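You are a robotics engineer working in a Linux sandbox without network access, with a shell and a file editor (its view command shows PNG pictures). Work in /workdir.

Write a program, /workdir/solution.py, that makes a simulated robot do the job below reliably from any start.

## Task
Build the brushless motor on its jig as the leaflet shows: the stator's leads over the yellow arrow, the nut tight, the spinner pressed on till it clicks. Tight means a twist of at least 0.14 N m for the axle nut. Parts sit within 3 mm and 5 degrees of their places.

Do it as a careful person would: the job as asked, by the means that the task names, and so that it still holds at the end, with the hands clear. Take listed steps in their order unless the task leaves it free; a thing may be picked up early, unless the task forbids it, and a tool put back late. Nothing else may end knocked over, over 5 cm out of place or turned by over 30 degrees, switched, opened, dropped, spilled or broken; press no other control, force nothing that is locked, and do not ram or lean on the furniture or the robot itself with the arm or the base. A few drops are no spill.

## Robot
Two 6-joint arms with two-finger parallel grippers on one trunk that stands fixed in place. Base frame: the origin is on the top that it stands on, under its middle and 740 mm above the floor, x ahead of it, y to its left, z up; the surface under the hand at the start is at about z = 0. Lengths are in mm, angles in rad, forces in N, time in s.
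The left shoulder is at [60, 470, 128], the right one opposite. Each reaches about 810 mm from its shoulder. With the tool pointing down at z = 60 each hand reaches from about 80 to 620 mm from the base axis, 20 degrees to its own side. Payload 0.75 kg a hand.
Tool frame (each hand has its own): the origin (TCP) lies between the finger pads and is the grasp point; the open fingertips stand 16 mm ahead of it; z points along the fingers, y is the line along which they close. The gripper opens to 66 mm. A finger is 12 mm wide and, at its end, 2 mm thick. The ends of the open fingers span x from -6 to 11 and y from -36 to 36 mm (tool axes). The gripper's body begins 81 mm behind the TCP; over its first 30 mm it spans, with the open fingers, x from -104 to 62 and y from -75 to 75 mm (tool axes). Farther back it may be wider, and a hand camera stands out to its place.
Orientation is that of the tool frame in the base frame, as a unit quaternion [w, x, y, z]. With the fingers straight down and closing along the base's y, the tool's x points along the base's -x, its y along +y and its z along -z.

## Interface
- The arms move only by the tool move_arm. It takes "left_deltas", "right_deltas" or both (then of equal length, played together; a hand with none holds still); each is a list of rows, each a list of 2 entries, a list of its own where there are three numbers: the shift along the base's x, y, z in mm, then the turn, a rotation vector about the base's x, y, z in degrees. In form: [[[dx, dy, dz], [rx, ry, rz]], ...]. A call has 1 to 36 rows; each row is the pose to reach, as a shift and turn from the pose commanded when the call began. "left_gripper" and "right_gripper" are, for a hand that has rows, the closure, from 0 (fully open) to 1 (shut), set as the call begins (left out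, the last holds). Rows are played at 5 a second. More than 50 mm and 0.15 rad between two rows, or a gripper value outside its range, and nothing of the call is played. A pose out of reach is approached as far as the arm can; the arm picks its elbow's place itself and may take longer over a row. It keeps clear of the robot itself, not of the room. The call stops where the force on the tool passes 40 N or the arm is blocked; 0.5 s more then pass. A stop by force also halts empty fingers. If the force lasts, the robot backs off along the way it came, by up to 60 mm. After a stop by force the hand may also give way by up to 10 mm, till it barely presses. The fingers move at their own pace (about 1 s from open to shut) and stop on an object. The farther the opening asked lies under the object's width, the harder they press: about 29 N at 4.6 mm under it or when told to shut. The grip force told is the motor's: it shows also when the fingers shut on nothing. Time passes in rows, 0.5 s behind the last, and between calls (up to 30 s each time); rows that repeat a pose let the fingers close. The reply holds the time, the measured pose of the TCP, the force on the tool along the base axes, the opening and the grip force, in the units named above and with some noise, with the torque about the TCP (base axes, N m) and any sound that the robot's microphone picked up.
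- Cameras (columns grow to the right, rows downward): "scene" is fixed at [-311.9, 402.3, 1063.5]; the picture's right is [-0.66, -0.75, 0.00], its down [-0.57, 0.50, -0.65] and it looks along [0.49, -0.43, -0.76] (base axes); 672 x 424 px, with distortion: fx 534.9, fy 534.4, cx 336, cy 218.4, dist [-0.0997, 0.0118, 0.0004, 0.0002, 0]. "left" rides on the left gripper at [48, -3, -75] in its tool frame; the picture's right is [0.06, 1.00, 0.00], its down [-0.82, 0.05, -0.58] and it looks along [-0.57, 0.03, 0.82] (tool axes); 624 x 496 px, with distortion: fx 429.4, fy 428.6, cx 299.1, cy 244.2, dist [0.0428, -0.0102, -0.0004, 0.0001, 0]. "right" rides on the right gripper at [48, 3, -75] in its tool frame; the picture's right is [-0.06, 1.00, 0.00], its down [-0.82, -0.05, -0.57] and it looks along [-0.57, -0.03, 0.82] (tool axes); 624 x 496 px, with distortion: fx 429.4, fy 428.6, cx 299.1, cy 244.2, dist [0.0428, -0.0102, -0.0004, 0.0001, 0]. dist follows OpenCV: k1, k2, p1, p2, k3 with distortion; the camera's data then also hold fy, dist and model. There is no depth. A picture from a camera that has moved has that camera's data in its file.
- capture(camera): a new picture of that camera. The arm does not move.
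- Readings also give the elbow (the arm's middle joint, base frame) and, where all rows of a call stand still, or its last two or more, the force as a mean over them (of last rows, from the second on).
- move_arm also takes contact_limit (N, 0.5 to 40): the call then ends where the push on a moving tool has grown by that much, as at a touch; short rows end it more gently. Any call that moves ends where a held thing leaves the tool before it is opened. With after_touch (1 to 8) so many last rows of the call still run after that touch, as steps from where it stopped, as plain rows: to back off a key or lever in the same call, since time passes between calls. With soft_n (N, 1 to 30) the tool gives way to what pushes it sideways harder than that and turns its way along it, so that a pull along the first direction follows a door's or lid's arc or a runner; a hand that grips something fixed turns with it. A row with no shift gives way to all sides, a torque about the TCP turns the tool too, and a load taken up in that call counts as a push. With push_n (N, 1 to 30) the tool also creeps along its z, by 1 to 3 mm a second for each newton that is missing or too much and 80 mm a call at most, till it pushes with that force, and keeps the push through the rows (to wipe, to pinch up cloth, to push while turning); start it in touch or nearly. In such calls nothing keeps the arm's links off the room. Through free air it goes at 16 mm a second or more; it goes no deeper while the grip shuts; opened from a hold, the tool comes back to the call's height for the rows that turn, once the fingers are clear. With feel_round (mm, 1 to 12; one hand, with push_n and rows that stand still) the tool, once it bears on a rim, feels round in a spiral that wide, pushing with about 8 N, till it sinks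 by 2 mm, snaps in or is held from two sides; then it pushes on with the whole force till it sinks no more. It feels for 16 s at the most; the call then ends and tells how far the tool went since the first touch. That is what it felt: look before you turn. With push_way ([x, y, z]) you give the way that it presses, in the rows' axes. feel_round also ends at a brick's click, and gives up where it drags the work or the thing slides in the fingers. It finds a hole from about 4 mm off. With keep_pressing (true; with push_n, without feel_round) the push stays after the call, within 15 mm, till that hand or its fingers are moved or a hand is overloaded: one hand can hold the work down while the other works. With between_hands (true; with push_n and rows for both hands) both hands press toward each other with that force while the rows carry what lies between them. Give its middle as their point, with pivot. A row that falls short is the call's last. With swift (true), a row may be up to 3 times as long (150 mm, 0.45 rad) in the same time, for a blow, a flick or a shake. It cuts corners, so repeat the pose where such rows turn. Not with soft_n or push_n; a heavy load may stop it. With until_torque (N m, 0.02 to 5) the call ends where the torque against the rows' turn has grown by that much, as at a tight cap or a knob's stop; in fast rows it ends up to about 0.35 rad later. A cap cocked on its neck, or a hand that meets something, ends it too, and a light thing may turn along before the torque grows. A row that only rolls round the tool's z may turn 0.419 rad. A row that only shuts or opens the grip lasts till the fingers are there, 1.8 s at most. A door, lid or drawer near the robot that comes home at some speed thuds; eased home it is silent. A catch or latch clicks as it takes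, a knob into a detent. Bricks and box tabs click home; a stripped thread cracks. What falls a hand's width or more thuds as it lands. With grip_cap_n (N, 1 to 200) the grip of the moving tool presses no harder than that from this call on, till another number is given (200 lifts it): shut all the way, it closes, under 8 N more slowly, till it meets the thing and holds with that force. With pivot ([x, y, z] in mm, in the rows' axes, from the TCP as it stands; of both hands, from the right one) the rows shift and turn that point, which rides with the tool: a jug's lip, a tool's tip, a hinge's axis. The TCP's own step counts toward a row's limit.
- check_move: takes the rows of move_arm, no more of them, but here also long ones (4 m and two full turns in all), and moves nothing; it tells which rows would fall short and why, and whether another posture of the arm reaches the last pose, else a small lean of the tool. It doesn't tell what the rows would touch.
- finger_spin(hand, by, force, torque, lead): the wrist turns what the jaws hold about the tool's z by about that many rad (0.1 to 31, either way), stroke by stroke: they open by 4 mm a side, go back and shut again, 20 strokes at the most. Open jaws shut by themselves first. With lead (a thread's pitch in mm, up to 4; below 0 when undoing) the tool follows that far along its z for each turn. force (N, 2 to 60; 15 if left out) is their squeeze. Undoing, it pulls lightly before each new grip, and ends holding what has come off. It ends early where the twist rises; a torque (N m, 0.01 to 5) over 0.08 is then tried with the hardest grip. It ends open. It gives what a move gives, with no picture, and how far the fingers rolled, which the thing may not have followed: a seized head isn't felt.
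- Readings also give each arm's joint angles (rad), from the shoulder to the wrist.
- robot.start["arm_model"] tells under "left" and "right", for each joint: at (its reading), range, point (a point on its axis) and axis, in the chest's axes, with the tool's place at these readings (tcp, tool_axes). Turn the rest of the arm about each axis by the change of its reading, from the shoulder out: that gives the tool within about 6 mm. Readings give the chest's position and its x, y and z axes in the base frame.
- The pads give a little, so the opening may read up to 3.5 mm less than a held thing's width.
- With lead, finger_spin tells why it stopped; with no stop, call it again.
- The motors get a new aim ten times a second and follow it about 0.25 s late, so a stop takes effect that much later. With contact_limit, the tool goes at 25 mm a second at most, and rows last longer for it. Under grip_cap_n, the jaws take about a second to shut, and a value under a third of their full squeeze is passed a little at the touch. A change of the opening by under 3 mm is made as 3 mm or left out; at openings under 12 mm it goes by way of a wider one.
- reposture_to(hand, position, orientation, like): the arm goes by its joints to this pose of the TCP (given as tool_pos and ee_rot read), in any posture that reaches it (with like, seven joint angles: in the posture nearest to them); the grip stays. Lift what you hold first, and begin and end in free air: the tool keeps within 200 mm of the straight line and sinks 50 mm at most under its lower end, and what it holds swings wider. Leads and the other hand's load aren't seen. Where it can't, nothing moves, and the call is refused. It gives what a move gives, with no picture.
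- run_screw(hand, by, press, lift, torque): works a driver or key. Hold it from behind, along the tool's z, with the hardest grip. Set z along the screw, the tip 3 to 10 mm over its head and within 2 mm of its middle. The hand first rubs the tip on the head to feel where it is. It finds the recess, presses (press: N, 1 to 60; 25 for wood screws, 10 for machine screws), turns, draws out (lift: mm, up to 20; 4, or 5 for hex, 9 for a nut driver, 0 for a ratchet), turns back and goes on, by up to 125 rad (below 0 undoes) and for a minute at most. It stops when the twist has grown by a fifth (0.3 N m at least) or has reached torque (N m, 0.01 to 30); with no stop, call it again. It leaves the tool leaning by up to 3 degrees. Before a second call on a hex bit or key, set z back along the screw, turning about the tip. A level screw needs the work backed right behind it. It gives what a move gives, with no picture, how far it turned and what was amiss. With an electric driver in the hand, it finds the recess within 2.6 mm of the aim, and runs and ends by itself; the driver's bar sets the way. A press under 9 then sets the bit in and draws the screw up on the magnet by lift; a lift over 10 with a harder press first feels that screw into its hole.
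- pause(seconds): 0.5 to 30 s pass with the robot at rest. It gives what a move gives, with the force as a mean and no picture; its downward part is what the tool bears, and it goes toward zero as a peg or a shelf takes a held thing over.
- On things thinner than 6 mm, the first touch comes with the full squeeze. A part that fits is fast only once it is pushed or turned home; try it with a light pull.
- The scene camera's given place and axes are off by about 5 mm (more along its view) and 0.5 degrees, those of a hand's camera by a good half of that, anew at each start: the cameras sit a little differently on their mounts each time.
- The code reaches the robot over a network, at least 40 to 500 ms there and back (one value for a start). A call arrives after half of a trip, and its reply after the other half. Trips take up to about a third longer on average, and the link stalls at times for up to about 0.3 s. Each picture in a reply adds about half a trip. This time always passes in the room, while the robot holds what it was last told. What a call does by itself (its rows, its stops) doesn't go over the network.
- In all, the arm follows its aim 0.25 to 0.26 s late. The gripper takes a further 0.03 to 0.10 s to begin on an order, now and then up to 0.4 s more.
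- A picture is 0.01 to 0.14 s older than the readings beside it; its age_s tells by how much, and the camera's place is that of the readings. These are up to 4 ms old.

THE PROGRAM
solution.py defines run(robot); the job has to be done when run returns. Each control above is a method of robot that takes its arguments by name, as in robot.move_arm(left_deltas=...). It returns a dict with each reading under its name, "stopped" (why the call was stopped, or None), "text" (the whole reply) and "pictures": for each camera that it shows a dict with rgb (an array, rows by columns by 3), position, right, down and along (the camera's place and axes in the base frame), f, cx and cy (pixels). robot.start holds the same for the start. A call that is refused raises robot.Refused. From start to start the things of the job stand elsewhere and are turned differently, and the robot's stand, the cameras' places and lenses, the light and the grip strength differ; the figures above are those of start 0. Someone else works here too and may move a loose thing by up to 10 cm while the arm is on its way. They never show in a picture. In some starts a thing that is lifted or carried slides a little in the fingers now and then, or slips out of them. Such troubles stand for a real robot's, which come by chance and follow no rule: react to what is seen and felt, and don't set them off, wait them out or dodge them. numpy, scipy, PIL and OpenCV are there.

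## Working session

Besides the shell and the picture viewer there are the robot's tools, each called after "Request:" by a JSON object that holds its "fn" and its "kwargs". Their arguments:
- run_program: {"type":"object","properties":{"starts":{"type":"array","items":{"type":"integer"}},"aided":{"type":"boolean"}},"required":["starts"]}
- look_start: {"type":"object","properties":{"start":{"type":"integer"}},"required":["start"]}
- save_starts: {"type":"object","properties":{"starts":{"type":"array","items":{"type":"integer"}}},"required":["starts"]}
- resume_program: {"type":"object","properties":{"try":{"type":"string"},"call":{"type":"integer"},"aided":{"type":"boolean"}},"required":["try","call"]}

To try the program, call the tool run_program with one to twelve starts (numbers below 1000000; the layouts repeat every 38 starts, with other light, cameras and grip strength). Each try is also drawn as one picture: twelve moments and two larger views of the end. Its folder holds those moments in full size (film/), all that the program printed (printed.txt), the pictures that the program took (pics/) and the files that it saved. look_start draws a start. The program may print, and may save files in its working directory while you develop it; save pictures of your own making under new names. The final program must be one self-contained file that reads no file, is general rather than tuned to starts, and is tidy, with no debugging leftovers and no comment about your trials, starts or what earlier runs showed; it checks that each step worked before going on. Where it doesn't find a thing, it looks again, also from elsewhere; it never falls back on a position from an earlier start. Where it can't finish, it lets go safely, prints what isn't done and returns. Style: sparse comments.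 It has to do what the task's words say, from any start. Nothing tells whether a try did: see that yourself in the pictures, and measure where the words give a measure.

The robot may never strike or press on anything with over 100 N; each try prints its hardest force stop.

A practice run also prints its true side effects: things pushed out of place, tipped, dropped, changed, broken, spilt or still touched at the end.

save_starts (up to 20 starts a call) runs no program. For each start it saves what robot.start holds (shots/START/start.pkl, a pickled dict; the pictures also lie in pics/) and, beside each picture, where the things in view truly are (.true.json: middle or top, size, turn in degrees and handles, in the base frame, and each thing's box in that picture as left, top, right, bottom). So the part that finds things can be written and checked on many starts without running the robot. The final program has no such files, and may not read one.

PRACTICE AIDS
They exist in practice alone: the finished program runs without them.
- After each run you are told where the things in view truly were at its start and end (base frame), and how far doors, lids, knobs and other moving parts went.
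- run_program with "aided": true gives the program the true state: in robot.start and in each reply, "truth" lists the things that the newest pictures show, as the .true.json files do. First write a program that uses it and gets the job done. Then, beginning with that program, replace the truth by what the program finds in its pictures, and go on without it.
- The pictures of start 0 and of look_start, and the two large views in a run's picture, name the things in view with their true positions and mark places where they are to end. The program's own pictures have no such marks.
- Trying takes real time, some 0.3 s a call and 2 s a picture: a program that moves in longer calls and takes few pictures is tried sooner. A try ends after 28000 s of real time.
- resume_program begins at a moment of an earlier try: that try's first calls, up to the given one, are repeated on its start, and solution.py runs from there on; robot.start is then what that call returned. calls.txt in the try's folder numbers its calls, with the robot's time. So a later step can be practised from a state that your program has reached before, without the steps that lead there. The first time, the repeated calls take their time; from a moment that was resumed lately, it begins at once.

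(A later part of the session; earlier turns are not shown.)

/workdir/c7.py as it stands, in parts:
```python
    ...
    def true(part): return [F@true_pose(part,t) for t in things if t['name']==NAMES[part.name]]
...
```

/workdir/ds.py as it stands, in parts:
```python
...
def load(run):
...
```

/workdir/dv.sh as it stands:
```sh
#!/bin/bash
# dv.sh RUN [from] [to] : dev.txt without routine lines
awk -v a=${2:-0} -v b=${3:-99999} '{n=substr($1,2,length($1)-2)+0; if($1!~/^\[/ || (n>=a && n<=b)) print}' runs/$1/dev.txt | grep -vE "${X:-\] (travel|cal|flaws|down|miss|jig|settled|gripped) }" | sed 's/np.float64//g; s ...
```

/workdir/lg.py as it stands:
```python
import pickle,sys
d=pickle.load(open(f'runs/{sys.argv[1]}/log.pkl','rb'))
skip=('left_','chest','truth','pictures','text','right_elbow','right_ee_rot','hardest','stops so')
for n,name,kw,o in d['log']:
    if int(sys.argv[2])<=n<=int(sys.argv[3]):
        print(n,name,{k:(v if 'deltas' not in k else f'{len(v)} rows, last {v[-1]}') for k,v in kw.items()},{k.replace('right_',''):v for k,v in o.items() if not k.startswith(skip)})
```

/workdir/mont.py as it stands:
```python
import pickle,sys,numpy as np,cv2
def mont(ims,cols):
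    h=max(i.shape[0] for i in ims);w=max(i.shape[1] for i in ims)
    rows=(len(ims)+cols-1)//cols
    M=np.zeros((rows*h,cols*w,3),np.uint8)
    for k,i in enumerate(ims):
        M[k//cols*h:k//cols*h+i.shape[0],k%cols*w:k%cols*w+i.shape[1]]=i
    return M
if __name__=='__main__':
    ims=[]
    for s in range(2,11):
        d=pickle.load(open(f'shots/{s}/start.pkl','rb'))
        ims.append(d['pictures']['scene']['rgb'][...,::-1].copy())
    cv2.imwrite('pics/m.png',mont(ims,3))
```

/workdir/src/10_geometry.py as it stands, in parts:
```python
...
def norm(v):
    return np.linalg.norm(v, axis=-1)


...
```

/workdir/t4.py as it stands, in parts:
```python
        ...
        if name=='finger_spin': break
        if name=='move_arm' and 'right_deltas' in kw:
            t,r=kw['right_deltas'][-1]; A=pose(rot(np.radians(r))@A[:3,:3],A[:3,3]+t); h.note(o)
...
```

View /workdir/pics/m.png

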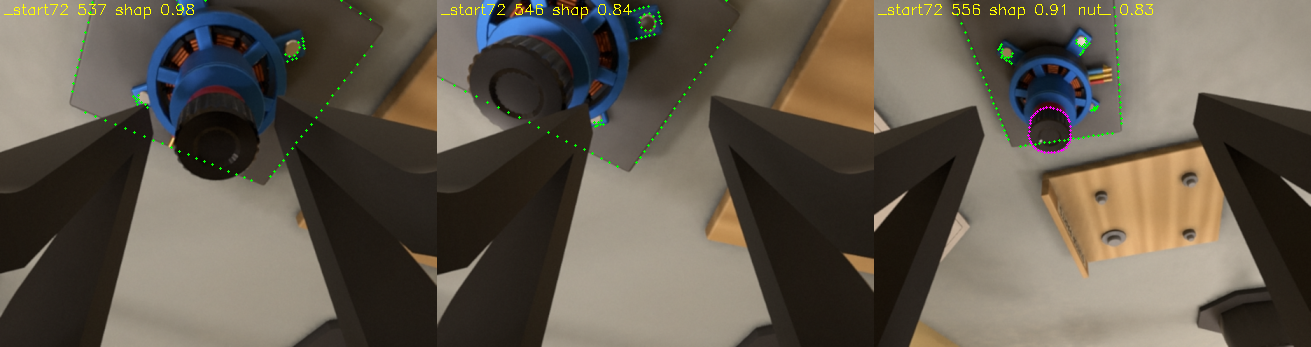

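```bash
cd /workdir && X='\] (cal|flaws|board|leaflet|down|miss|travel|jig) ' W=165 ./dv.sh 022_start85 481 900 | sed 's/stopped in row/row/; s/(right hand): the//' | head -110
```

```text
[481] inspect collar 56 0.95 [ 0.1 -0.0  0.8 -0.1 -0.1  0.0] truth [0.7 0.5 1.2] T0/0
[481] ===== nut
[485] locate nut 37 0.82 [-0.5 -2.4  2.4  0.6  0.2  0.0] truth [ 0.3  2.1 -0.7] T16/0
[485] grasps [(0.4, 16, 39), (0.4, 16, 39), (0.5, 16, 39), (0.6, 16, 39), (0.6, 16, 39), (0.8, 16, 39), (0.8, 16, 39), (1.0, 16, 39), (1.1, 16, 39), (1.3, 16, 39), (
[489] take nut 19 0.46 [ 0.7  1.9 -2.9  0.3  0.0 -0.0] truth [ 0.5  1.6 -0.7] T16/0
[489] TROUBLE the nut is not where it was
[495] locate nut 41 0.91 [ 0.4  0.7 -0.9  0.4  0.1  0.0] truth [0.2 0.9 1.5] T16/0
[495] grasps [(0.8, 16, 39), (0.8, 16, 39), (1.0, 16, 39), (1.0, 16, 39), (1.3, 16, 39), (1.3, 16, 39), (1.5, 16, 39), (1.5, 16, 39), (1.7, 16, 39), (1.7, 16, 39), (
[499] take nut 19 0.46 [-0.0  2.0 -3.1  0.3  0.0 -0.0] truth [-0.1  1.6 -1. ] T15/0
[499] TROUBLE the nut is not where it was
[505] locate nut 40 0.89 [-0.0  0.8 -1.0  0.5  0.2 -0.0] truth [-0.   0.9  1.4] T15/0
[505] grasps [(0.7, 15, 39), (1.0, 15, 39), (1.2, 15, 39), (1.4, 15, 39), (1.5, 15, 39), (1.6, 15, 39), (1.7, 15, 39), (1.7, 15, 39), (1.8, 15, 39), (1.9, 15, 39), (
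[509] take nut 21 0.51 [ 1.7  1.9 -4.1 -0.1 -0.6 -0.0] truth [ 1.4  1.2 -2. ] T15/0
[511] take nut 22 0.54 [ 1.2  1.9 -2.3 -0.1 -0.2 -0.0] truth [ 2.5  2.5 -4.7] T15/0
[512] settled False [-0.2  0.4 -5.4 -0.3 -0.6 -0.5] [ 0.7  3.1 13.0]
[512] TROUBLE the fingers met something beside the nut
[518] locate nut 38 0.88 [ 0.3  0.9 -0.9  0.4  0.1  0.0] truth [0.1 1.1 1.4] T15/0
[518] grasps [(1.3, 15, 39), (1.4, 15, 39), (1.5, 15, 39), (1.6, 15, 39), (1.7, 15, 39), (1.7, 15, 39), (1.8, 15, 39), (2.0, 15, 39), (2.1, 15, 39), (2.3, 15, 39), (
[522] take nut 21 0.51 [ 0.0  0.5 -2.3  0.3  0.1  0.0] truth [0.  0.5 0. ] T14/0
[524] take nut 22 0.54 [ 0.2  0.7 -0.4  0.4  0.1 -0.0] truth [ 0.2  1.  -0.5] T14/0
[530] settled False [ 0.7  0.7 -2.2  0.4 -0.2 -0.5] [-3.7 -6.5 12.3]
[530] TROUBLE the fingers met something beside the nut
[536] locate nut 39 0.91 [ 0.2  0.7 -1.1  0.4  0.0  0.0] truth [0.2 1.  1.2] T14/0
[536] grasps [(1.4, 14, 39), (1.6, 14, 39), (1.7, 14, 39), (1.8, 14, 39), (1.8, 14, 39), (1.8, 14, 39), (1.9, 14, 39), (2.3, 14, 39), (2.7, 14, 39), (2.7, 14, 39), (
[540] take nut 25 0.61 [-0.0  1.7 -2.3 -0.1  0.2 -0.0] truth [-0.1  1.6 -0.4] T14/0
[542] take nut 24 0.59 [ 0.1  0.8 -0.9  0.8 -0.5 -0.0] truth [-0.1  2.  -1.4] T14/0
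[544] settled False [ 0.5  0.2 -2.6  0.0 -0.2  0.8] [-0.2  2.3 12.6]
[544] TROUBLE the fingers met something beside the nut
[550] locate nut 40 0.93 [-0.0  1.2 -1.0  0.4  0.1  0.0] truth [-0.   1.3  1.1] T14/0
[550] grasps [(1.6, 14, 39), (1.8, 14, 39), (2.3, 14, 39), (2.6, 14, 39), (2.7, 14, 39), (3.0, 14, 33), (3.2, 14, 39), (3.3, 14, 33), (3.4, 14, 39), (3.4, 14, 39), (
[554] take nut 23 0.56 [-0.6  0.9 -1.2  0.6 -0.2  0.0] truth [-0.9  1.2  0.9] T13/0
[556] take nut 23 0.56 [ 0.7  0.8 -1.3  0.5 -0.1  0.0] truth [-0.2  1.6 -0.5] T13/0
[560] settled False [ 0.4  0.1 -2.1  0.1 -0.3 -0.2] [-0.9  0.3 12.2]
[560] TROUBLE the fingers met something beside the nut
[566] locate nut 40 0.93 [ 0.1  0.8 -1.0  0.4  0.2 -0.0] truth [-0.1  1.2  1.1] T14/0
[566] grasps [(2.3, 14, 39), (2.6, 14, 39), (2.7, 14, 39), (3.2, 14, 39), (3.3, 14, 39), (3.6, 14, 39), (3.6, 14, 39), (3.6, 14, 39), (3.7, 14, 39), (3.8, 14, 39), (
[570] take nut 20 0.51 [ 0.7  0.7 -1.3  0.1 -0.1  0.0] truth [0.3 1.1 0.8] T13/0
[572] take nut 24 0.59 [ 0.2 -0.0  0.3  0.0 -0.1  0.0] truth [0.5 1.1 1.1] T13/0
[579] settled True [ 0.5 -0.1  0.7 -0.4 -0.0  0.2] [-2.0 -4.8  0.5]
[580] gripped 24.1 22.6 [ 0.3 -0.2  0.7 -0.4 -0.2  0.2] [0.5 1.6 3.4]
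[582] hold nut 24.1 24 0.83 [ 0.3  1.8 -2.5 -0.1 -0.1 -0.0] truth [ 0.3  2.2 -0.8] T13/1
[585] hold nut 24.1 23 0.72 [ 0.5  3.0 -3.9 -0.0  0.2  0.0] truth [ 2.6  3.1 -4.4] T0/14
[587] hold nut 24.1 21 0.68 [ 0.1  0.3 -0.4  0.0 -0.0  0.0] truth [ 2.4  2.7 -4.9] T0/13
[590] stroke False -0.12 0.88 84.8 -0.02 [ 4.8  5.3 -1.5] 24.1 None [ -4.4  -3.8 112.3]
[596] nut grip 10.9 0.0 [ 0.5 -0.8 -1.4  0.4  0.3 -0.4] [ 0.8  1.4 -2.5]
[596] TROUBLE the nut has come off the axle
[605] inspect nut 24 0.27 [ 0.2 -0.8 -1.9  0.1 -0.2  0.0] truth [21.7 48.3 56.6] T0/180
[608] inspect nut 32 0.24 [ 0.7 -1.3 28.7 -0.0  0.0 -0.0] truth [21.4 47.8 87.2] T0/180
[621] find nut [(0.67, ([ 311.0, -204.0,   29.0])), (0.66, ([ 311.0, -204.0,   29.0])), (0.4, ([367.0,   6.0,  18.0]))]
[621] found nut 0.67 [-0.4 -0.   1.6] T0/180
[624] locate nut 29 0.71 [ 0.2 -0.1 -1.4  0.1  0.2 -0.0] truth [-0.1 -0.1  0.2] T0/180
[624] grasps [(0.1, 0, 39), (0.1, 0, 39), (0.1, 0, 39), (0.1, 0, 39), (0.2, 0, 39), (0.2, 0, 39), (0.3, 0, 39), (0.7, 0, 39), (1.3, 0, 39), (1.3, 0, 39), (1.5, 0, 39
[628] take nut 30 0.73 [ 0.2 -0.0  0.2  0.3 -0.1  0.0] truth [-0.4 -0.7  1.8] T1/180
[630] take nut 22 0.54 [-0.6 -0.8  0.6 -0.2 -0.2  0.0] truth [-1.  -1.5  2.4] T1/180
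[633] settled True [-0.5 -0.6  0.0  0.4  0.8 -0.0] [-3.6 -4.2 -1.4]
[634] gripped 23.1 23.1 [-1.7 -1.1 -0.2  0.5  0.5 -0.0] [1.0 1.5 1.7]
[636] hold nut 23.1 16 0.62 [ 2.8  1.2 -4.6 -0.2 -0.2  0.0] truth [ 0.4  0.5 -2.1] T1/179
[639] hold nut 23.1 19 0.7 [ 0.1 -0.4  1.2 -0.1  0.1  0.0] truth [ 0.2 -0.2 -0.3] T1/179
[641] hold nut 23.1 23 0.85 [-0.1 -0.2  0.4 -0.1  0.1  0.0] truth [-0.3 -0.5 -0.1] T0/180
[644] stroke False 0.06 2.57 84.5 0.04 [ 1.4  0.0 10.5] 23.1 None [  0.3   1.6 106.8]
[650] nut grip 24.5 13.7 [ 2.0 -0.0  0.2  0.0  0.7 -0.2] [-0.2 -0.4  0.6]
[652] stroke False -2.72 2.71 83.42 -0.01 [0.2 0.2 0.8] 24.5 None [  1.3   0.6 103.0]
[659] nut grip 23.5 15.6 [-1.0 -0.3  1.1  0.3  0.0 -0.0] [-0.1  0.4  0.2]
[661] stroke False -2.72 2.71 82.34 0.02 [0.0 0.6 0.9] 23.5 None [ -1.2   0.4 101.2]
[668] nut grip 24.1 15.8 [-1.2 -0.2  1.0 -0.0  0.3 -0.0] [-0.8  0.1  0.2]
[670] stroke False -2.72 2.72 81.26 0.03 [1.5 1.3 1.3] 24.1 None [ -1.8   0.1 100.3]
[678] nut grip 24.1 13.7 [-0.1  0.4  0.8 -0.4  0.8 -0.2] [1.3 1.4 0.2]
[680] stroke False -2.72 2.72 80.18 -0.02 [-1.5 -0.9  0.3] 24.1 None [-0.1 -0.4 99.6]
[688] nut grip 23.5 13.6 [-0.1  0.6  1.0 -0.0 -0.2 -0.1] [-0.3  0.2 -0.1]
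[690] stroke False -2.73 2.71 79.09 0.04 [-0.7 -0.4 -0.5] 23.5 None [-0.3 -0.2 98.5]
[696] nut grip 24.1 13.7 [-0.8 -0.4  0.6 -0.3 -0.1  0.2] [-1.6 -0.1 -0.8]
[698] stroke False -2.71 2.71 78.01 -0.05 [-1.9 -3.1  0.3] 24.1 None [-1.1 -0.0 98.0]
[704] nut grip 23.8 22.7 [-0.9 -0.3  0.2 -0.2  0.2  0.1] [4.5 5.2 0.0]
[731] wrench 0.03 [0, -1, -2, -4, -6, -1, -2, -2, -6, 0, -2, 0, -2, -2, -2, -4, -2, 2, -2, -4, -2, -2, -1, -4, -2, -2, -2, -4] 23.8
[737] nut grip 24.1 13.2 [-0.8  0.2 -0.1 -0.1 -0.3 -0.1] [-0.4  0.1  1.1]
[739] stroke False -2.73 2.71 76.93 -0.01 [0.4 1.4 1.5] 24.1 None [-0.2 -0.6 98.1]
[748] nut grip 24.1 22.7 [-1.2  0.3  1.4  0.5 -0.5  0.0] [-3.3 -4.1  1.0]
[775] wrench 0.02 [0, 0, 3, -2, -4, 2, -1, 2, 1, -3, 0, 1, -7, -1, -2, -3, -2, 0, 0, 3, -1, 0, 0, 0, -1, -1, -1, 3] 24.1
[780] nut grip 23.5 15.9 [ 0.9  0.8  0.8 -0.3  0.5  0.2] [2.1 1.8 2.6]
[782] stroke False -2.7 2.72 75.85 0.02 [-0.3  0.4  1.2] 23.5 None [ 1.4 -0.9 97.2]
[782] TROUBLE the nut does not get tight
[792] inspect nut 61 0.68 [ 0.6 -3.0  7.6 -1.3  1.3  0.0] truth [ 0.5 -1.   1.1] T2/180
[796] locate nut 30 0.73 [-0.1  0.7 -1.1  0.1  0.2  0.0] truth [ 0.5 -0.3 -0. ] T2/180
[796] grasps [(0.0, 2, 39), (0.0, 2, 39), (0.0, 2, 39), (0.0, 2, 39), (0.0, 2, 39), (0.0, 2, 39), (0.1, 2, 39), (0.1, 2, 39), (0.1, 2, 39), (0.1, 2, 39), (0.2, 2, 39
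[800] take nut 30 0.73 [-1.6 -1.6  3.2  0.3  0.3 -0.0] truth [-1.  -1.9  3.3] T2/180
[802] take nut 27 0.66 [ 0.8  0.9 -2.2 -0.1 -0.1  0.0] truth [-0.3 -1.   1. ] T2/180
[806] settled True [ 0.4 -0.1  0.3 -0.1  0.5  0.1] [-0.6 -0.6 -0.1]
[807] gripped 23.1 23.0 [ 0.3  0.0  0.2 -0.1  0.5  0.1] [ 2.0  1.0 -0.8]
[809] hold nut 23.1 22 0.88 [ 0.7  0.4 -1.0 -0.1 -0.0  0.0] truth [-0.1 -0.8  0.4] T2/180
[812] hold nut 23.1 20 0.8 [ 0.0  0.0 -0.1 -0.2 -0.0  0.0] truth [ 0.2 -0.2  0.2] T0/178
[814] hold nut 23.1 18 0.72 [-0.1 -0.0  0.1 -0.1  0.0  0.0] truth [-0.1 -0.2  0.5] T0/178
[817] stroke False 0.06 1.92 84.63 0.05 [ 0.7 -0.2  8.1] 23.1 None [  0.1   0.8 105.1]
[821] nut grip 24.1 13.0 [ 1.8 -0.0 -1.0  0.9  0.1  0.0] [0.4 0.3 0.9]
[823] stroke False -2.71 2.72 83.55 0.02 [0.9 1.0 0.3] 24.1 None [  1.3   1.0 104.6]
[830] nut grip 23.5 15.9 [ 0.9 -0.1 -0.7  0.3 -0.5  0.4] [-3.1 -2.9 -0.2]
[832] stroke False -2.7 2.72 82.47 0.04 [-2.7 -3.1  0.0] 23.5 None [  0.1   1.7 102.6]
[839] nut grip 4.4 0.1 [ 0.6  0.4 -0.7 -0.2 -0.3  0.2] [-0.6 -0.8 -2.4]
[839] TROUBLE the nut has come off the axle
[848] inspect nut 23 0.26 [ 0.1 -5.5  5.6  0.3 -0.1  0.0] truth [ 28.6 -54.6  59.1] T0/90
[851] inspect nut 29 0.21 [-2.7 -1.0 34.6 -0.4  0.2 -0.0] truth [ 25.4 -50.1  88.1] T0/90
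[864] find nut [(0.42, ([311.0, -95.0,  16.0])), (0.4, ([368.0,  11.0,  14.0])), (0.39, ([432.0,  -5.0,  20.0]))]
```

```bash
cd /workdir && grep -hE "(find|found) nut" runs/022_start85/dev.txt | head -2 | cut -c1-200;  X='\] (cal|flaws|board|leaflet|travel) ' W=150 ./dv.sh 022_start73 374 475 | head -100
```

```text
[96] find nut [(0.69, array([ 189.0, -106.0,    3.0])), (0.68, array([ 189.0, -105.0,    1.0])), (0.53, array([352.0,  87.0,  20.0]))]
[96] found nut 0.69 [ 0.8  3.8 -3.7] T17/0
[374] jig 69 0.91 [ 0.8  0.1 -1.1 -0.2  0.0 -0.1]
[374] inspect upper bearing 82 1.0 [ 0.1  0.1  1.3  0.6 -0.5 -0.0] truth [1.  0.4 1.3] T1/0
[374] ===== rotor bell
[378] locate rotor bell 88 0.92 [ 0.0  0.1 -0.7 -0.2  0.4  0.0] truth [-1.  -1.  -0.8] T14/14
[378] grasps [(0.3, 2, 48), (0.3, 2, 48), (0.4, 3, 48), (0.4, 4, 48), (0.5, 6, 48), (0.5, 7, 48), (0.8, 9, 48), (0.8, 9, 48), (0.8, 10, 48), (0.9, 10,
[382] take rotor bell 105 0.97 [ 0.8 -0.0 -0.5  0.0 -0.4  0.0] truth [-0.5 -1.  -0.8] T14/14
[384] take rotor bell 89 0.9 [ 0.1 -0.0  0.3  0.2  0.0  0.0] truth [-0.5 -1.1 -0.4] T14/14
[385] settled True [ 0.6 -0.1 -0.1 -0.1  0.3 -0.0] [-0.8  0.6  4.3]
[386] gripped 32.2 21.8 [-0.1 -0.2  0.4 -0.2  0.0 -0.1] [ 4.7 -0.3 -0.5]
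[388] hold rotor bell 32.2 75 0.91 [ 0.0 -0.1 -0.0  0.1 -0.2 -0.0] truth [-1.4 -1.2 -0.1] T14/14
[391] hold rotor bell 32.2 73 0.9 [-0.1  0.1  0.4 -0.1 -0.0 -0.0] truth [-1.1 -0.4  0.9] T1/2
[391] jig 10 0.67 [-1.2 -2.5  0.1  0.0 -0.0 -0.1]
[391] miss [ 0.5 -2.2 -5.6 -0.7  1.0 -0.2]
[401] hold rotor bell 32.2 73 0.9 [-0.0 -0.0 -0.0 -0.1  0.1  0.0] truth [-0.5 -0.5  0.7] T1/1
[401] jig 9 0.69 [ 4.3 -1.5 -0.1  0.0 -0.0 -3.1]
[401] miss [ 0.5 -0.0  0.2  0.6  0.2 -0.3]
[402] down 53.76 True [-0.4 -1.5 53.1  0.0  0.1 -0.2] [3.8 3.4 1.7] 32.2 None
[403] down 46.76 True [-1.0 -0.7 45.0 -0.1  0.5  0.1] [1.6 1.3 2.7] 32.2 None
[404] down 39.76 True [-2.7 -0.7 34.7 -0.1  0.4  0.1] [ 5.2  7.8 -0.1] 32.2 None
[405] down 32.76 True [-0.5 -0.9 33.8 -0.1  0.2  0.1] [-5.9 -8.3 -2.1] 32.2 None
[406] down 25.76 True [-0.1 -0.6 26.5  0.0 -0.1  0.1] [1.3 1.9 2.8] 32.2 None
[407] down 18.76 True [ 0.6  0.1 19.6  0.1  0.2  0.1] [ 0.3 -0.2  4.1] 32.2 None
[408] down 11.76 True [-0.0 -0.1 12.6 -0.1 -0.1  0.2] [0.9 1.9 7.1] 32.2 None
[409] down 4.76 True [ 1.1  0.2  9.3  0.2 -0.5  0.4] [ 2.4  4.1 14.8] 32.5 None
[410] hold rotor bell 32.5 59 0.95 [-4.3  0.1  2.4  0.5  7.2 -0.0] truth [ 0.  -0.2  0.2] T7/7
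[410] jig 24 0.96 [-0.9 -0.1 -0.4  0.1 -0.0 -0.0]
[410] miss [-2.6 -0.1 -1.5  0.7  6.7  0.5]
[415] hold rotor bell 32.2 57 0.92 [-1.0 -0.0 -0.1  0.1  2.1 -0.0] truth [-0.7 -0.6  0.3] T2/2
[415] jig 19 1.0 [-0.1 -0.2 -0.4  0.0 -0.0  0.1]
[415] miss [-1.6 -0.1  0.1  0.0  1.7  0.3]
[417] hold rotor bell 32.2 56 0.93 [-0.3 -0.0  0.1 -0.1  0.5  0.0] truth [-0.3 -0.7  0.2] T1/1
[417] jig 18 1.0 [-0.2 -0.1 -0.4  0.0 -0.0  0.1]
[417] miss [-0.4  0.3 -0.0  0.0  0.8 -0.1]
[418] down 10.33 True [ 0.6  0.0 12.8 -0.0  0.0 -0.3] [6.2 8.2 1.6] 32.2 None
[419] down 7.33 True [ 1.1 -0.4 10.9 -0.2 -0.4  0.7] [ 1.1  0.9 15.4] 32.2 None
[420] hold rotor bell 32.2 55 0.96 [-3.8  0.0  1.2  0.1  7.2 -0.0] truth [ 0.  -0.3 -0.5] T7/7
[420] jig 17 1.0 [-0.0 -0.3 -0.7  0.0  0.0  0.1]
[420] miss [-2.7 -0.4 -3.2 -0.0  6.7  0.8]
[425] hold rotor bell 31.9 49 0.88 [-1.3 -0.0  0.8 -0.1  2.1 -0.0] truth [ 0.  -0.5  0.6] T2/2
[425] jig 17 1.0 [-0.0 -0.2 -0.4  0.1  0.1  0.1]
[425] miss [-1.8  0.1 -0.2 -0.1  1.9  0.2]
[429] hold rotor bell 31.9 54 0.96 [-0.3 -0.1  0.0 -0.1  0.7 -0.0] truth [ 0.2 -0.7  0.6] T1/1
[429] jig 23 1.0 [ 0.2 -0.5 -0.4  0.1  0.1  0.0]
[429] miss [ 0.2  0.3  0.2 -0.3  0.8  0.2]
[430] down 12.08 True [ 0.6 -0.2 14.1  0.1 -0.2 -0.0] [5.3 7.3 1.0] 31.6 None
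[431] down 9.08 True [ 1.2  0.2 12.0  0.1 -0.4 -0.0] [-4.3 -7.3 11.7] 31.4 None
[432] hold rotor bell 31.4 51 0.93 [-3.2 -0.6  0.8 -1.3  6.2 -0.0] truth [ 0.1 -0.1 -0. ] T6/6
[432] jig 23 0.92 [-0.3  0.1 -0.7  0.1  0.1 -0.0]
[432] miss [-1.8 -0.5 -3.1 -1.1  5.7  0.0]
[436] hold rotor bell 31.4 46 0.82 [-0.4 -0.0  0.0 -0.0  1.0 -0.0] truth [ 0.4 -0.1  0.2] T1/1
[436] jig 27 0.9 [ 0.2 -0.1 -0.5 -0.0  0.0 -0.0]
[436] miss [ 0.1  0.0 -1.2  0.3  0.8  0.2]
[437] down 11.75 True [ 1.2  0.3 13.7 -0.1 -0.7  0.3] [4.2 4.7 4.7] 31.4 None
[438] down 8.75 True [ 1.0  0.2 12.2  0.5 -0.3 -0.8] [-5.7 -8.0  9.5] 31.4 None
[439] hold rotor bell 31.4 51 0.91 [-2.3 -0.1  0.7 -0.1  4.5 -0.0] truth [ 0.4  0.1 -0.2] T4/4
[439] jig 28 0.9 [-0.0  0.1 -0.8  0.0  0.1  0.0]
[439] miss [-1.0  0.2 -3.5  0.2  4.1 -0.8]
[448] hold rotor bell 31.4 46 0.81 [-0.3 -0.1  0.0 -0.2  0.8 -0.0] truth [ 0.4  0.2 -0.3] T1/1
[448] jig 27 0.82 [ 0.3  0.1 -0.8  0.0  0.1  0.1]
[448] miss [ 0.2  0.0  0.5 -0.7  0.1 -0.5]
[449] down 13.63 True [ 0.2  1.0 13.5  0.1 -0.0 -0.3] [1.5 2.4 9.3] 31.4 None
[450] down 10.63 True [ 0.6  0.7 12.9  0.5 -0.2 -0.3] [ 1.3  2.7 12.3] 31.4 None
[451] hold rotor bell 31.4 54 0.93 [-1.6 -0.3  0.2 -0.6  3.4 -0.0] truth [ 0.3 -0.5  0.1] T3/3
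[451] jig 28 0.8 [-0.2 -0.1 -1.0  0.0  0.1  0.0]
[451] miss [-0.6  0.4 -3.6 -0.2  3.1 -0.3]
[455] hold rotor bell 31.4 50 0.86 [-0.1 -0.0 -0.0 -0.1  0.3  0.0] truth [ 0.1 -0.7 -0.2] T0/0
[455] jig 31 0.86 [ 0.2  0.1 -0.9  0.0  0.2  0.2]
[455] miss [ 0.1  0.5 -0.1 -0.4  0.0  0.6]
[456] down 13.8 True [-0.1  0.1 14.0  0.4  0.2 -0.6] [-0.3 -1.0  5.4] 31.4 None
[457] down 10.8 True [ 1.1  0.2 13.6  0.2  0.0 -0.4] [-4.5 -5.1 16.8] 31.4 None
[457] TROUBLE the rotor bell does not go down the axle
[461] down 18.34 True [-0.5 -0.3 16.8 -0.2  0.1 -0.0] [0.7 0.8 3.7] 31.4 None
[462] down 11.34 True [ 0.7 -1.1 10.7  0.1 -0.3  0.0] [-0.9  1.8  2.2] 31.4 None
[463] down 4.34 True [ 1.5  0.0  5.6  0.0 -0.3  0.4] [1.4 0.6 2.8] 31.4 None
[464] down 0.84 True [ 1.8  0.2  4.6 -0.2 -0.5  0.2] [0.7 2.7 9.1] 31.4 None
[470] locate rotor bell 82 0.91 [-0.3 -0.4 -3.8  0.0  0.6 -0.0] truth [0.3 0.1 0.3] T0/0
[470] grasps [(0.1, 0, 48), (0.1, 0, 48), (0.1, 0, 48), (0.1, 0, 48), (0.1, 0, 48), (0.1, 0, 48), (0.1, 0, 48), (0.1, 0, 48), (0.2, 7, 48), (0.2, 7, 4
[474] take rotor bell 76 0.88 [-0.2 -0.1  0.1 -0.3  0.0  0.0] truth [ 0.2 -0.   0.4] T0/0
```

```bash
cd /workdir && grep -E "inspect|TROUBLE" runs/022_start73/dev.txt | cut -c1-150 | head -14; python3 - <<'E'
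import pickle
d=pickle.load(open('runs/022_start73/log.pkl','rb'))
for n,name,kw,o in d['log']:
    if n in (243,372,402,407,408,409,418,419,456,457,458) and 'truth' in o:
        print(n,[(t['name'][:9],t['centre'],t.get('turn',t.get('yaw')),t['tilt']) for t in o['truth'] if t['name'][:5] in('motor','wound','ball ','brass','rotor') and 'board' not in t['name'] and 'leaf' not in t['name']])
E
python3 fv.py 3 0.75 022_start73:371 022_start73:374 022_start73:401 022_start73:410 022_start73:417 022_start73:455
```

```text
[164] TROUBLE the stator slipped out of the hand
[173] inspect stator 40 0.25 [  1.8   3.1  -6.6  24.8 -15.9 -26.9] truth [ 31.1 -95.3  19.4] T29/180
[176] inspect stator 42 0.18 [  2.0   3.4  -6.4  25.0 -15.9 -27.0] truth [ 30.  -95.2  19.6] T29/180
[244] inspect stator 117 0.77 [-0.0  0.2 -0.3 -0.6  0.8  1.9] truth [ 1.2  0.8 -0.1] T1/180
[291] inspect lower bearing 83 1.0 [ 0.1  0.3  1.0  0.4 -0.5 -0.0] truth [1.2 0.4 1. ] T1/0
[332] inspect spacer 39 0.74 [ 0.2  0.0  1.7 -0.1 -0.4 -0.0] truth [1.3 0.3 1.2] T0/0
[374] inspect upper bearing 82 1.0 [ 0.1  0.1  1.3  0.6 -0.5 -0.0] truth [1.  0.4 1.3] T1/0
[457] TROUBLE the rotor bell does not go down the axle
[561] TROUBLE the rotor bell does not go down the axle
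[715] TROUBLE the rotor bell cannot be lined up with the axle
[787] inspect rotor bell 32 0.19 [ 1.1 -2.0 22.4  1.3 24.9  1.2] truth [ 5.1  3.7 38.4] T25/29
[790] inspect rotor bell 73 0.28 [ -5.4   4.7 -11.1  21.3  12.3   0.1] truth [-5.8  3.4  4.9] T25/29
243 [('wound sta', [319.0, -151.0, 34.0], 92.0, 180), ('ball bear', [319.0, 160.0, 23.0], -125.0, 0), ('ball bear', [259.0, 74.0, 23.0], -125.0, 0), ('brass spa', [337.0, 20.0, 24.0], -125.0, 0), ('rotor bel', [235.0, -472.0, 27.0], -15.0, 14), ('motor jig', [330.0, -150.0, 43.0], -90.0, 0)]
372 [('wound sta', [319.0, -151.0, 34.0], 92.0, 180), ('ball bear', [330.0, -150.0, 47.0], -94.0, 0), ('ball bear', [330.0, -150.0, 64.0], -138.0, 0), ('brass spa', [330.0, -150.0, 56.0], -133.0, 0), ('rotor bel', [235.0, -472.0, 27.0], -15.0, 14), ('motor jig', [330.0, -150.0, 43.0], -90.0, 0)]
402 [('wound sta', [319.0, -151.0, 34.0], 92.0, 180), ('ball bear', [330.0, -150.0, 47.0], -94.0, 0), ('ball bear', [330.0, -150.0, 64.0], -138.0, 0), ('brass spa', [330.0, -150.0, 56.0], -133.0, 0), ('rotor bel', [332.0, -150.0, 102.0], 31.0, 0), ('motor jig', [330.0, -150.0, 43.0], -90.0, 0)]
407 [('wound sta', [319.0, -151.0, 34.0], 92.0, 180), ('ball bear', [330.0, -150.0, 47.0], -94.0, 0), ('ball bear', [330.0, -150.0, 64.0], -139.0, 0), ('brass spa', [330.0, -150.0, 56.0], -133.0, 0), ('rotor bel', [331.0, -149.0, 69.0], 30.0, 5), ('motor jig', [330.0, -150.0, 43.0], -90.0, 0)]
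408 [('wound sta', [319.0, -151.0, 34.0], 92.0, 180), ('ball bear', [330.0, -150.0, 47.0], -94.0, 0), ('ball bear', [330.0, -150.0, 64.0], -139.0, 0), ('brass spa', [330.0, -150.0, 56.0], -133.0, 0), ('rotor bel', [330.0, -150.0, 62.0], 30.0, 5), ('motor jig', [330.0, -150.0, 43.0], -90.0, 0)]
409 [('wound sta', [319.0, -151.0, 34.0], 92.0, 180), ('ball bear', [330.0, -150.0, 47.0], -94.0, 0), ('ball bear', [330.0, -150.0, 64.0], -139.0, 0), ('brass spa', [330.0, -150.0, 56.0], -133.0, 0), ('rotor bel', [330.0, -150.0, 61.0], 29.0, 7), ('motor jig', [330.0, -150.0, 43.0], -90.0, 0)]
418 [('wound sta', [319.0, -151.0, 34.0], 92.0, 180), ('ball bear', [330.0, -150.0, 47.0], -94.0, 0), ('ball bear', [330.0, -150.0, 64.0], -142.0, 0), ('brass spa', [330.0, -150.0, 56.0], -133.0, 0), ('rotor bel', [330.0, -149.0, 63.0], 27.0, 3), ('motor jig', [330.0, -150.0, 43.0], -90.0, 0)]
419 [('wound sta', [319.0, -151.0, 34.0], 92.0, 180), ('ball bear', [330.0, -150.0, 47.0], -94.0, 0), ('ball bear', [330.0, -150.0, 64.0], -143.0, 0), ('brass spa', [330.0, -150.0, 56.0], -133.0, 0), ('rotor bel', [330.0, -150.0, 62.0], 25.0, 7), ('motor jig', [330.0, -150.0, 43.0], -90.0, 0)]
456 [('wound sta', [319.0, -151.0, 34.0], 92.0, 180), ('ball bear', [330.0, -150.0, 47.0], -94.0, 0), ('ball bear', [330.0, -150.0, 64.0], -135.0, 0), ('brass spa', [330.0, -150.0, 56.0], -133.0, 0), ('rotor bel', [331.0, -150.0, 63.0], 18.0, 1), ('motor jig', [330.0, -150.0, 43.0], -90.0, 0)]
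457 [('wound sta', [319.0, -151.0, 34.0], 92.0, 180), ('ball bear', [330.0, -150.0, 47.0], -94.0, 0), ('ball bear', [330.0, -150.0, 64.0], -136.0, 0), ('brass spa', [330.0, -150.0, 56.0], -133.0, 0), ('rotor bel', [331.0, -149.0, 63.0], 18.0, 2), ('motor jig', [330.0, -150.0, 43.0], -90.0, 0)]
458 [('wound sta', [319.0, -151.0, 34.0], 92.0, 180), ('ball bear', [330.0, -150.0, 47.0], -94.0, 0), ('ball bear', [330.0, -150.0, 64.0], -135.0, 0), ('brass spa', [330.0, -150.0, 56.0], -133.0, 0), ('rotor bel', [332.0, -148.0, 112.0], 18.0, 0), ('motor jig', [330.0, -150.0, 43.0], -90.0, 0)]
```

View /workdir/pics/m.png

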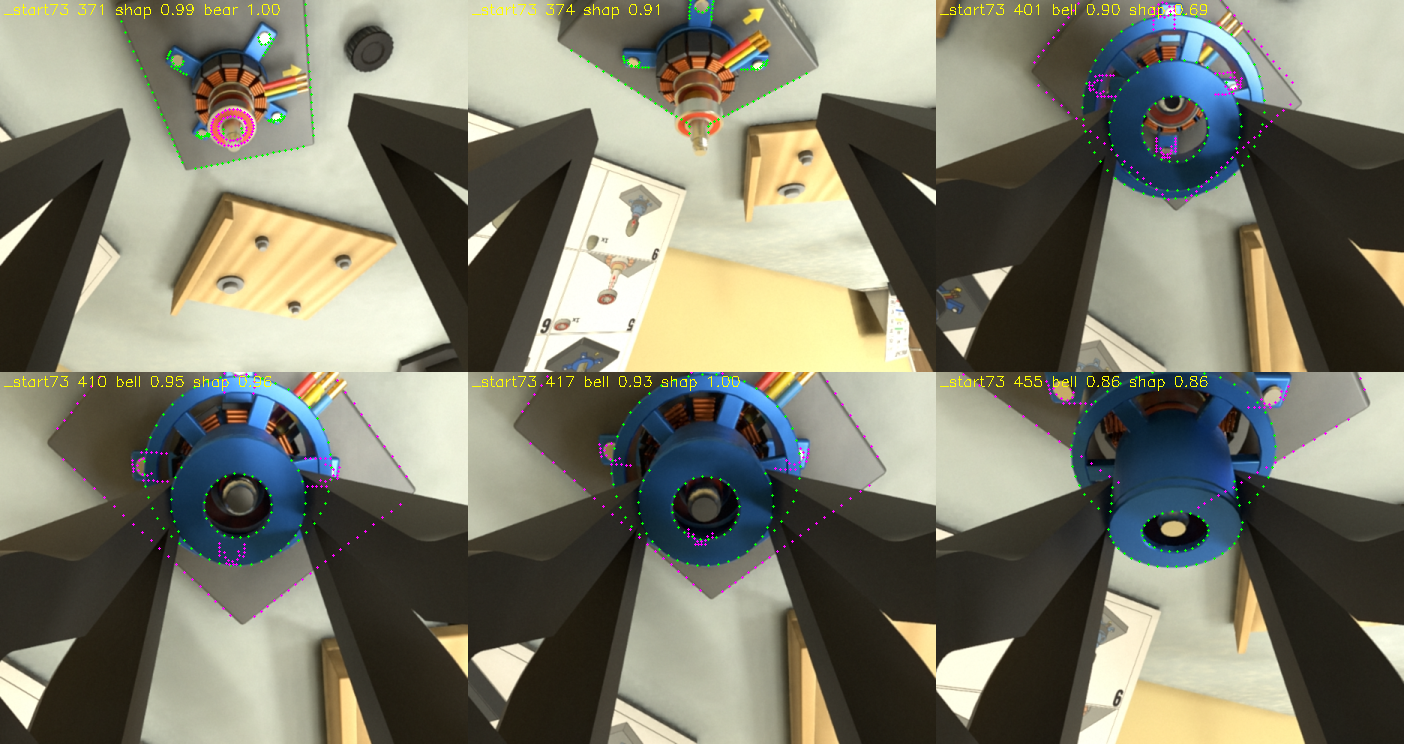

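```bash
cd /workdir && cat > slips.py <<'E'
import pickle,glob,sys,numpy as np
for f in sorted(glob.glob(f'runs/{sys.argv[1] if len(sys.argv)>1 else ""}*/log.pkl')):
    try: d=pickle.load(open(f,'rb')); L=d['log']
    except Exception: continue
    L=[l for l in L if len(l)==4 and isinstance(l[3],dict)]
    for i,(n,name,kw,o) in enumerate(L):
        if 'left the tool' in str(o.get('stopped')):
            side='left' if 'left hand' in o['stopped'] else 'right'
            prev=[l[3] for l in L[:i] if l[1]=='move_arm' and 'truth' in l[3]][-1]; P=np.array(prev[side+'_tool_pos'])
            t=min(prev['truth'],key=lambda t:np.linalg.norm(P-t['centre']))
            aft=[u for l in L[i+2:i+30] for u in l[3].get('truth',[]) if u['name']==t['name']]
            print(f[5:17],n,side,t['name'],t['centre'],t['tilt'],'tool',o[side+'_tool_pos'],o['stopped'][11:18],'of',len(kw[side+'_deltas']),'->',[(u['centre'],u['tilt']) for u in aft[:2]],o.get('heard'))
E
python3 slips.py; python3 - <<'E'
import json,glob,collections
C=collections.defaultdict(dict)
for f in glob.glob('/workdir/shots/*/pics/*.true.json'):
    j=json.load(open(f)); j=j if isinstance(j,list) else j.get('things',j)
    for t in j: C[t['name']][(int(f.split('/')[3])%38,round(t['centre'][0]/30))]=(t.get('tilt'),t['centre'][2])
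for k,v in C.items(): print(k,sorted(collections.Counter(v.values()).items()))
E
```

```text
014_start11/ 417 right spinner cap [294.0, -505.0, 19.0] 91 tool [296.9, -510.6, 56.7] row 5 ( of 5 -> [] None
014_start25/ 496 right spinner cap [331.0, -150.0, 90.0] 0 tool [326.3, -145.8, 131.5] row 7 ( of 7 -> [([330.0, -150.0, 90.0], 0), ([330.0, -150.0, 90.0], 0)] None
018_start69/ 488 right axle nut [330.0, -150.0, 86.0] 0 tool [344.5, -158.4, 95.9] row 10  of 36 -> [([326.0, -151.0, 86.0], 1), ([326.0, -151.0, 86.0], 1)] None
019_start60/ 283 right rotor bell [349.0, -405.0, 33.0] 0 tool [355.5, -407.8, 81.8] row 5 ( of 5 -> [([349.0, -403.0, 33.0], 0), ([349.0, -403.0, 33.0], 0)] None
022_start72/ 159 right wound stator [246.0, 77.0, 43.0] 0 tool [258.9, 62.3, 82.4] row 3 ( of 12 -> [([245.0, 75.0, 21.0], 0), ([245.0, 75.0, 21.0], 0)] None
022_start73/ 164 right wound stator [245.0, -18.0, 31.0] 0 tool [247.1, -26.2, 119.3] row 7 ( of 28 -> [([292.0, -49.0, 9.0], 180), ([292.0, -49.0, 9.0], 180)] None
wound stator [((0, 9.0), 26), ((0, 21.0), 3), ((5, 23.0), 1), ((14, 17.0), 1), ((16, 14.0), 1), ((17, 15.0), 1), ((17, 16.0), 1), ((17, 17.0), 1), ((26, 23.0), 1), ((27, 18.0), 1)]
ball bearing [((0, 23.0), 62)]
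brass spacer [((0, 24.0), 38)]
rotor bell [((0, 21.0), 24), ((0, 33.0), 9), ((13, 26.0), 1), ((14, 27.0), 3), ((15, 27.0), 1)]
axle collar [((0, 22.0), 38)]
axle nut [((0, 7.0), 27), ((0, 19.0), 11)]
spinner cap [((87, 32.0), 1), ((90, 30.0), 1), ((91, 19.0), 28), ((91, 31.0), 6), ((95, 31.0), 1), ((123, 20.0), 1)]
rotor parts board [((0, 17.0), 38)]
motor jig [((0, 43.0), 38)]
motor leaflet [((0, 133.0), 36)]
stator parts board [((0, 17.0), 21)]
```

```bash
cd /workdir && X='\] (cal|flaws|board|leaflet|down|take|settled) ' W=150 ./dv.sh 022_start73 660 730 | head -50; python3 lg.py 022_start73 699 720 | grep move_arm | cut -c1-330 | sed "s/'stopped': None, //; s/right_deltas//" | awk '{print substr($0,1,230)}' | tail -12
```

```text
[669] hold rotor bell 32.2 45 0.68 [ 0.3 -0.1  0.0 -0.3 -0.3 -0.0] truth [ 2.7 -2.1  1.2] T3/4
[669] jig 7 0.7 [ 0.0 -0.9 -0.6 -0.0 -0.0  0.2]
[669] miss [-1.6 -2.5 -0.9  0.1  2.8  0.5]
[684] hold rotor bell 32.2 46 0.71 [-0.0 -0.2  0.0 -0.3  0.3  0.0] truth [ 3.7 -1.4  3.1] T2/3
[684] jig 7 0.7 [ 0.0  0.5  0.4  0.0 -0.0  0.1]
[684] miss [-0.8 -3.3  0.9  0.3  1.8  0.2]
[699] hold rotor bell 32.2 39 0.6 [ 1.7  0.1 -0.2  0.3 -1.7  0.0] truth [-1.6  0.1 -1.2] T2/4
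[699] jig 17 0.65 [-1.7  1.7  0.9  0.2  0.2 -0.3]
[699] miss [-2.2  2.8 -3.4  1.9  0.3  1.7]
[701] hold rotor bell 32.2 42 0.65 [ 0.3  0.2 -0.0  0.2 -0.1 -0.0] truth [-1.6  0.4 -1.3] T2/3
[701] jig 16 0.67 [-1.5  2.2  0.7  0.2  0.2 -0.4]
[701] miss [-1.9  3.1 -3.5  2.3  0.2  1.6]
[715] TROUBLE the rotor bell cannot be lined up with the axle
[716] travel right [ 142.9 -137.3   66.6] None False [155.9 -15.9  44.8] None
[716] travel right [190.9  -6.0  66.6] None False [ 107.9 -147.1   44.8] None
[716] travel right [178.9 -53.8  66.6] None False [119.9 -99.4  44.8] None
[716] travel right [ 497.1 -489.4   66.6] None False [-198.3  336.2   44.8] None
[716] travel right [201.0   0.3  71.5] None False [  97.8 -153.5   39.9] None
[723] travel right [ 247.3 -112.1  181.2] 5 True [3.6 2.3 4.6] None
[724] locate rotor bell 40 0.45 [11.8 -3.9  2.2 -9.5 -6.6 -0.0] truth [2.  2.8 0.3] T35/31
[726] travel right [301.7 -98.3 181.2] 16 True [ 1.0  0.6 -4.3] None
[727] locate rotor bell 33 0.38 [ 7.6 -5.1  3.0 -8.3 -0.9 -0.0] truth [2.6 1.2 2.6] T39/31
[729] travel right [ 175.2 -214.2  254.7] 15 True [ 1.4 -1.6  4.4] None
709 move_arm {'': '1 rows, last [[-0.325, 0.476, 0.914], [0.1173, -0.0972, 0.0509]]'} {'time': 837.1, 'tool_pos': [315.6, -145.3, 80.8], 'wrist_force': [15.8, 5.4, 1.8], 'moment': [0.82, -0.31, 0.22], 'width': 32.2, 'grasp_force':
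710 move_arm {'': '1 rows, last [[-0.81, -0.476, -3.077], [-0.3835, 0.4485, -0.1577]]'} {'time': 838.0, 'tool_pos': [315.5, -145.1, 81.1], 'wrist_force': [11.3, 4.7, 6.9], 'moment': [0.37, -0.14, 0.18], 'width': 32.2, 'grasp_force
711 move_arm {'': '1 rows, last [[0.281, 0.079, 0.241], [0.0136, -0.1438, -0.1046]]'} {'time': 838.9, 'tool_pos': [315.4, -145.1, 81.2], 'wrist_force': [10.9, 5.2, 7.8], 'moment': [0.23, -0.05, 0.05], 'width': 32.2, 'grasp_force':
712 move_arm {'': '1 rows, last [[-0.357, -0.149, -0.325], [-0.0492, 0.1533, -0.0888]]'} {'time': 839.8, 'tool_pos': [314.5, -144.9, 80.5], 'wrist_force': [13.0, 3.6, 4.2], 'moment': [0.82, -0.32, 0.29], 'width': 32.2, 'grasp_forc
713 move_arm {'': '1 rows, last [[0.48, -0.828, -0.353], [-0.1781, 0.0077, -0.1847]]'} {'time': 840.6, 'tool_pos': [314.9, -145.1, 80.7], 'wrist_force': [10.9, 3.9, 6.0], 'moment': [0.55, -0.3, 0.24], 'width': 32.2, 'grasp_force':
714 move_arm {'': '1 rows, last [[0.372, 0.136, 0.325], [0.0544, -0.1464, 0.0493]]'} {'time': 841.5, 'tool_pos': [314.9, -145.1, 80.7], 'wrist_force': [12.1, 3.1, 5.6], 'moment': [0.61, -0.29, 0.23], 'width': 32.2, 'grasp_force': 
715 move_arm {'': '1 rows, last [[0.064, 0.068, 0.086], [0.0883, 0.0547, -0.0464]]'} {'time': 842.4, 'tool_pos': [314.9, -145.1, 80.7], 'wrist_force': [11.2, 3.8, 6.3], 'moment': [0.56, -0.26, 0.25], 'width': 32.2, 'grasp_force': 
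716 move_arm {'': '10 rows, last [[14.916, -5.382, 67.825], [-0.4577, -3.207, -3.1639]]'} {'time': 845.2, 'tool_pos': [302.4, -150.1, 117.1], 'wrist_force': [0.9, -0.5, -7.9], 'moment': [0.2, -0.1, 0.08], 'width': 31.6, 'grasp_for
717 move_arm {'': '30 rows, last [[-59.499, 80.041, -34.106], [-23.5461, 5.7915, 18.6943]]'} {'time': 857.6, 'tool_pos': [286.0, -96.7, 102.4], 'wrist_force': [-1.7, -29.5, 14.9], 'moment': [-0.29, -0.81, -0.32], 'width': 31.4, 'g
718 move_arm {'': '30 rows, last [[-44.78, 73.191, -12.507], [-20.2951, 5.3397, 15.9414]]'} {'stopped': 'stopped in row 14 (right hand): the force on the tool passed its limit at 40 N (the readings are from after the stop); the co
719 move_arm {'': '2 rows, last [[8.384, 1.961, 5.484], [0.088, -4.5356, -2.0134]]', 'right_gripper': 0.28787878787878785} {'time': 862.1, 'tool_pos': [275.8, -62.4, 105.9], 'wrist_force': [-2.1, 1.2, 1.8], 'moment': [-0.2, 0.23, 
720 move_arm {'': '6 rows, last [[3.264, 8.306, 50.588], [2.5984, -4.9188, -2.1015]]'} {'time': 864.0, 'tool_pos': [285.2, -58.3, 145.7], 'wrist_force': [1.6, 1.7, -5.3], 'moment': [0.22, -0.12, 0.11], 'width': 47.3, 'grasp_force'
```

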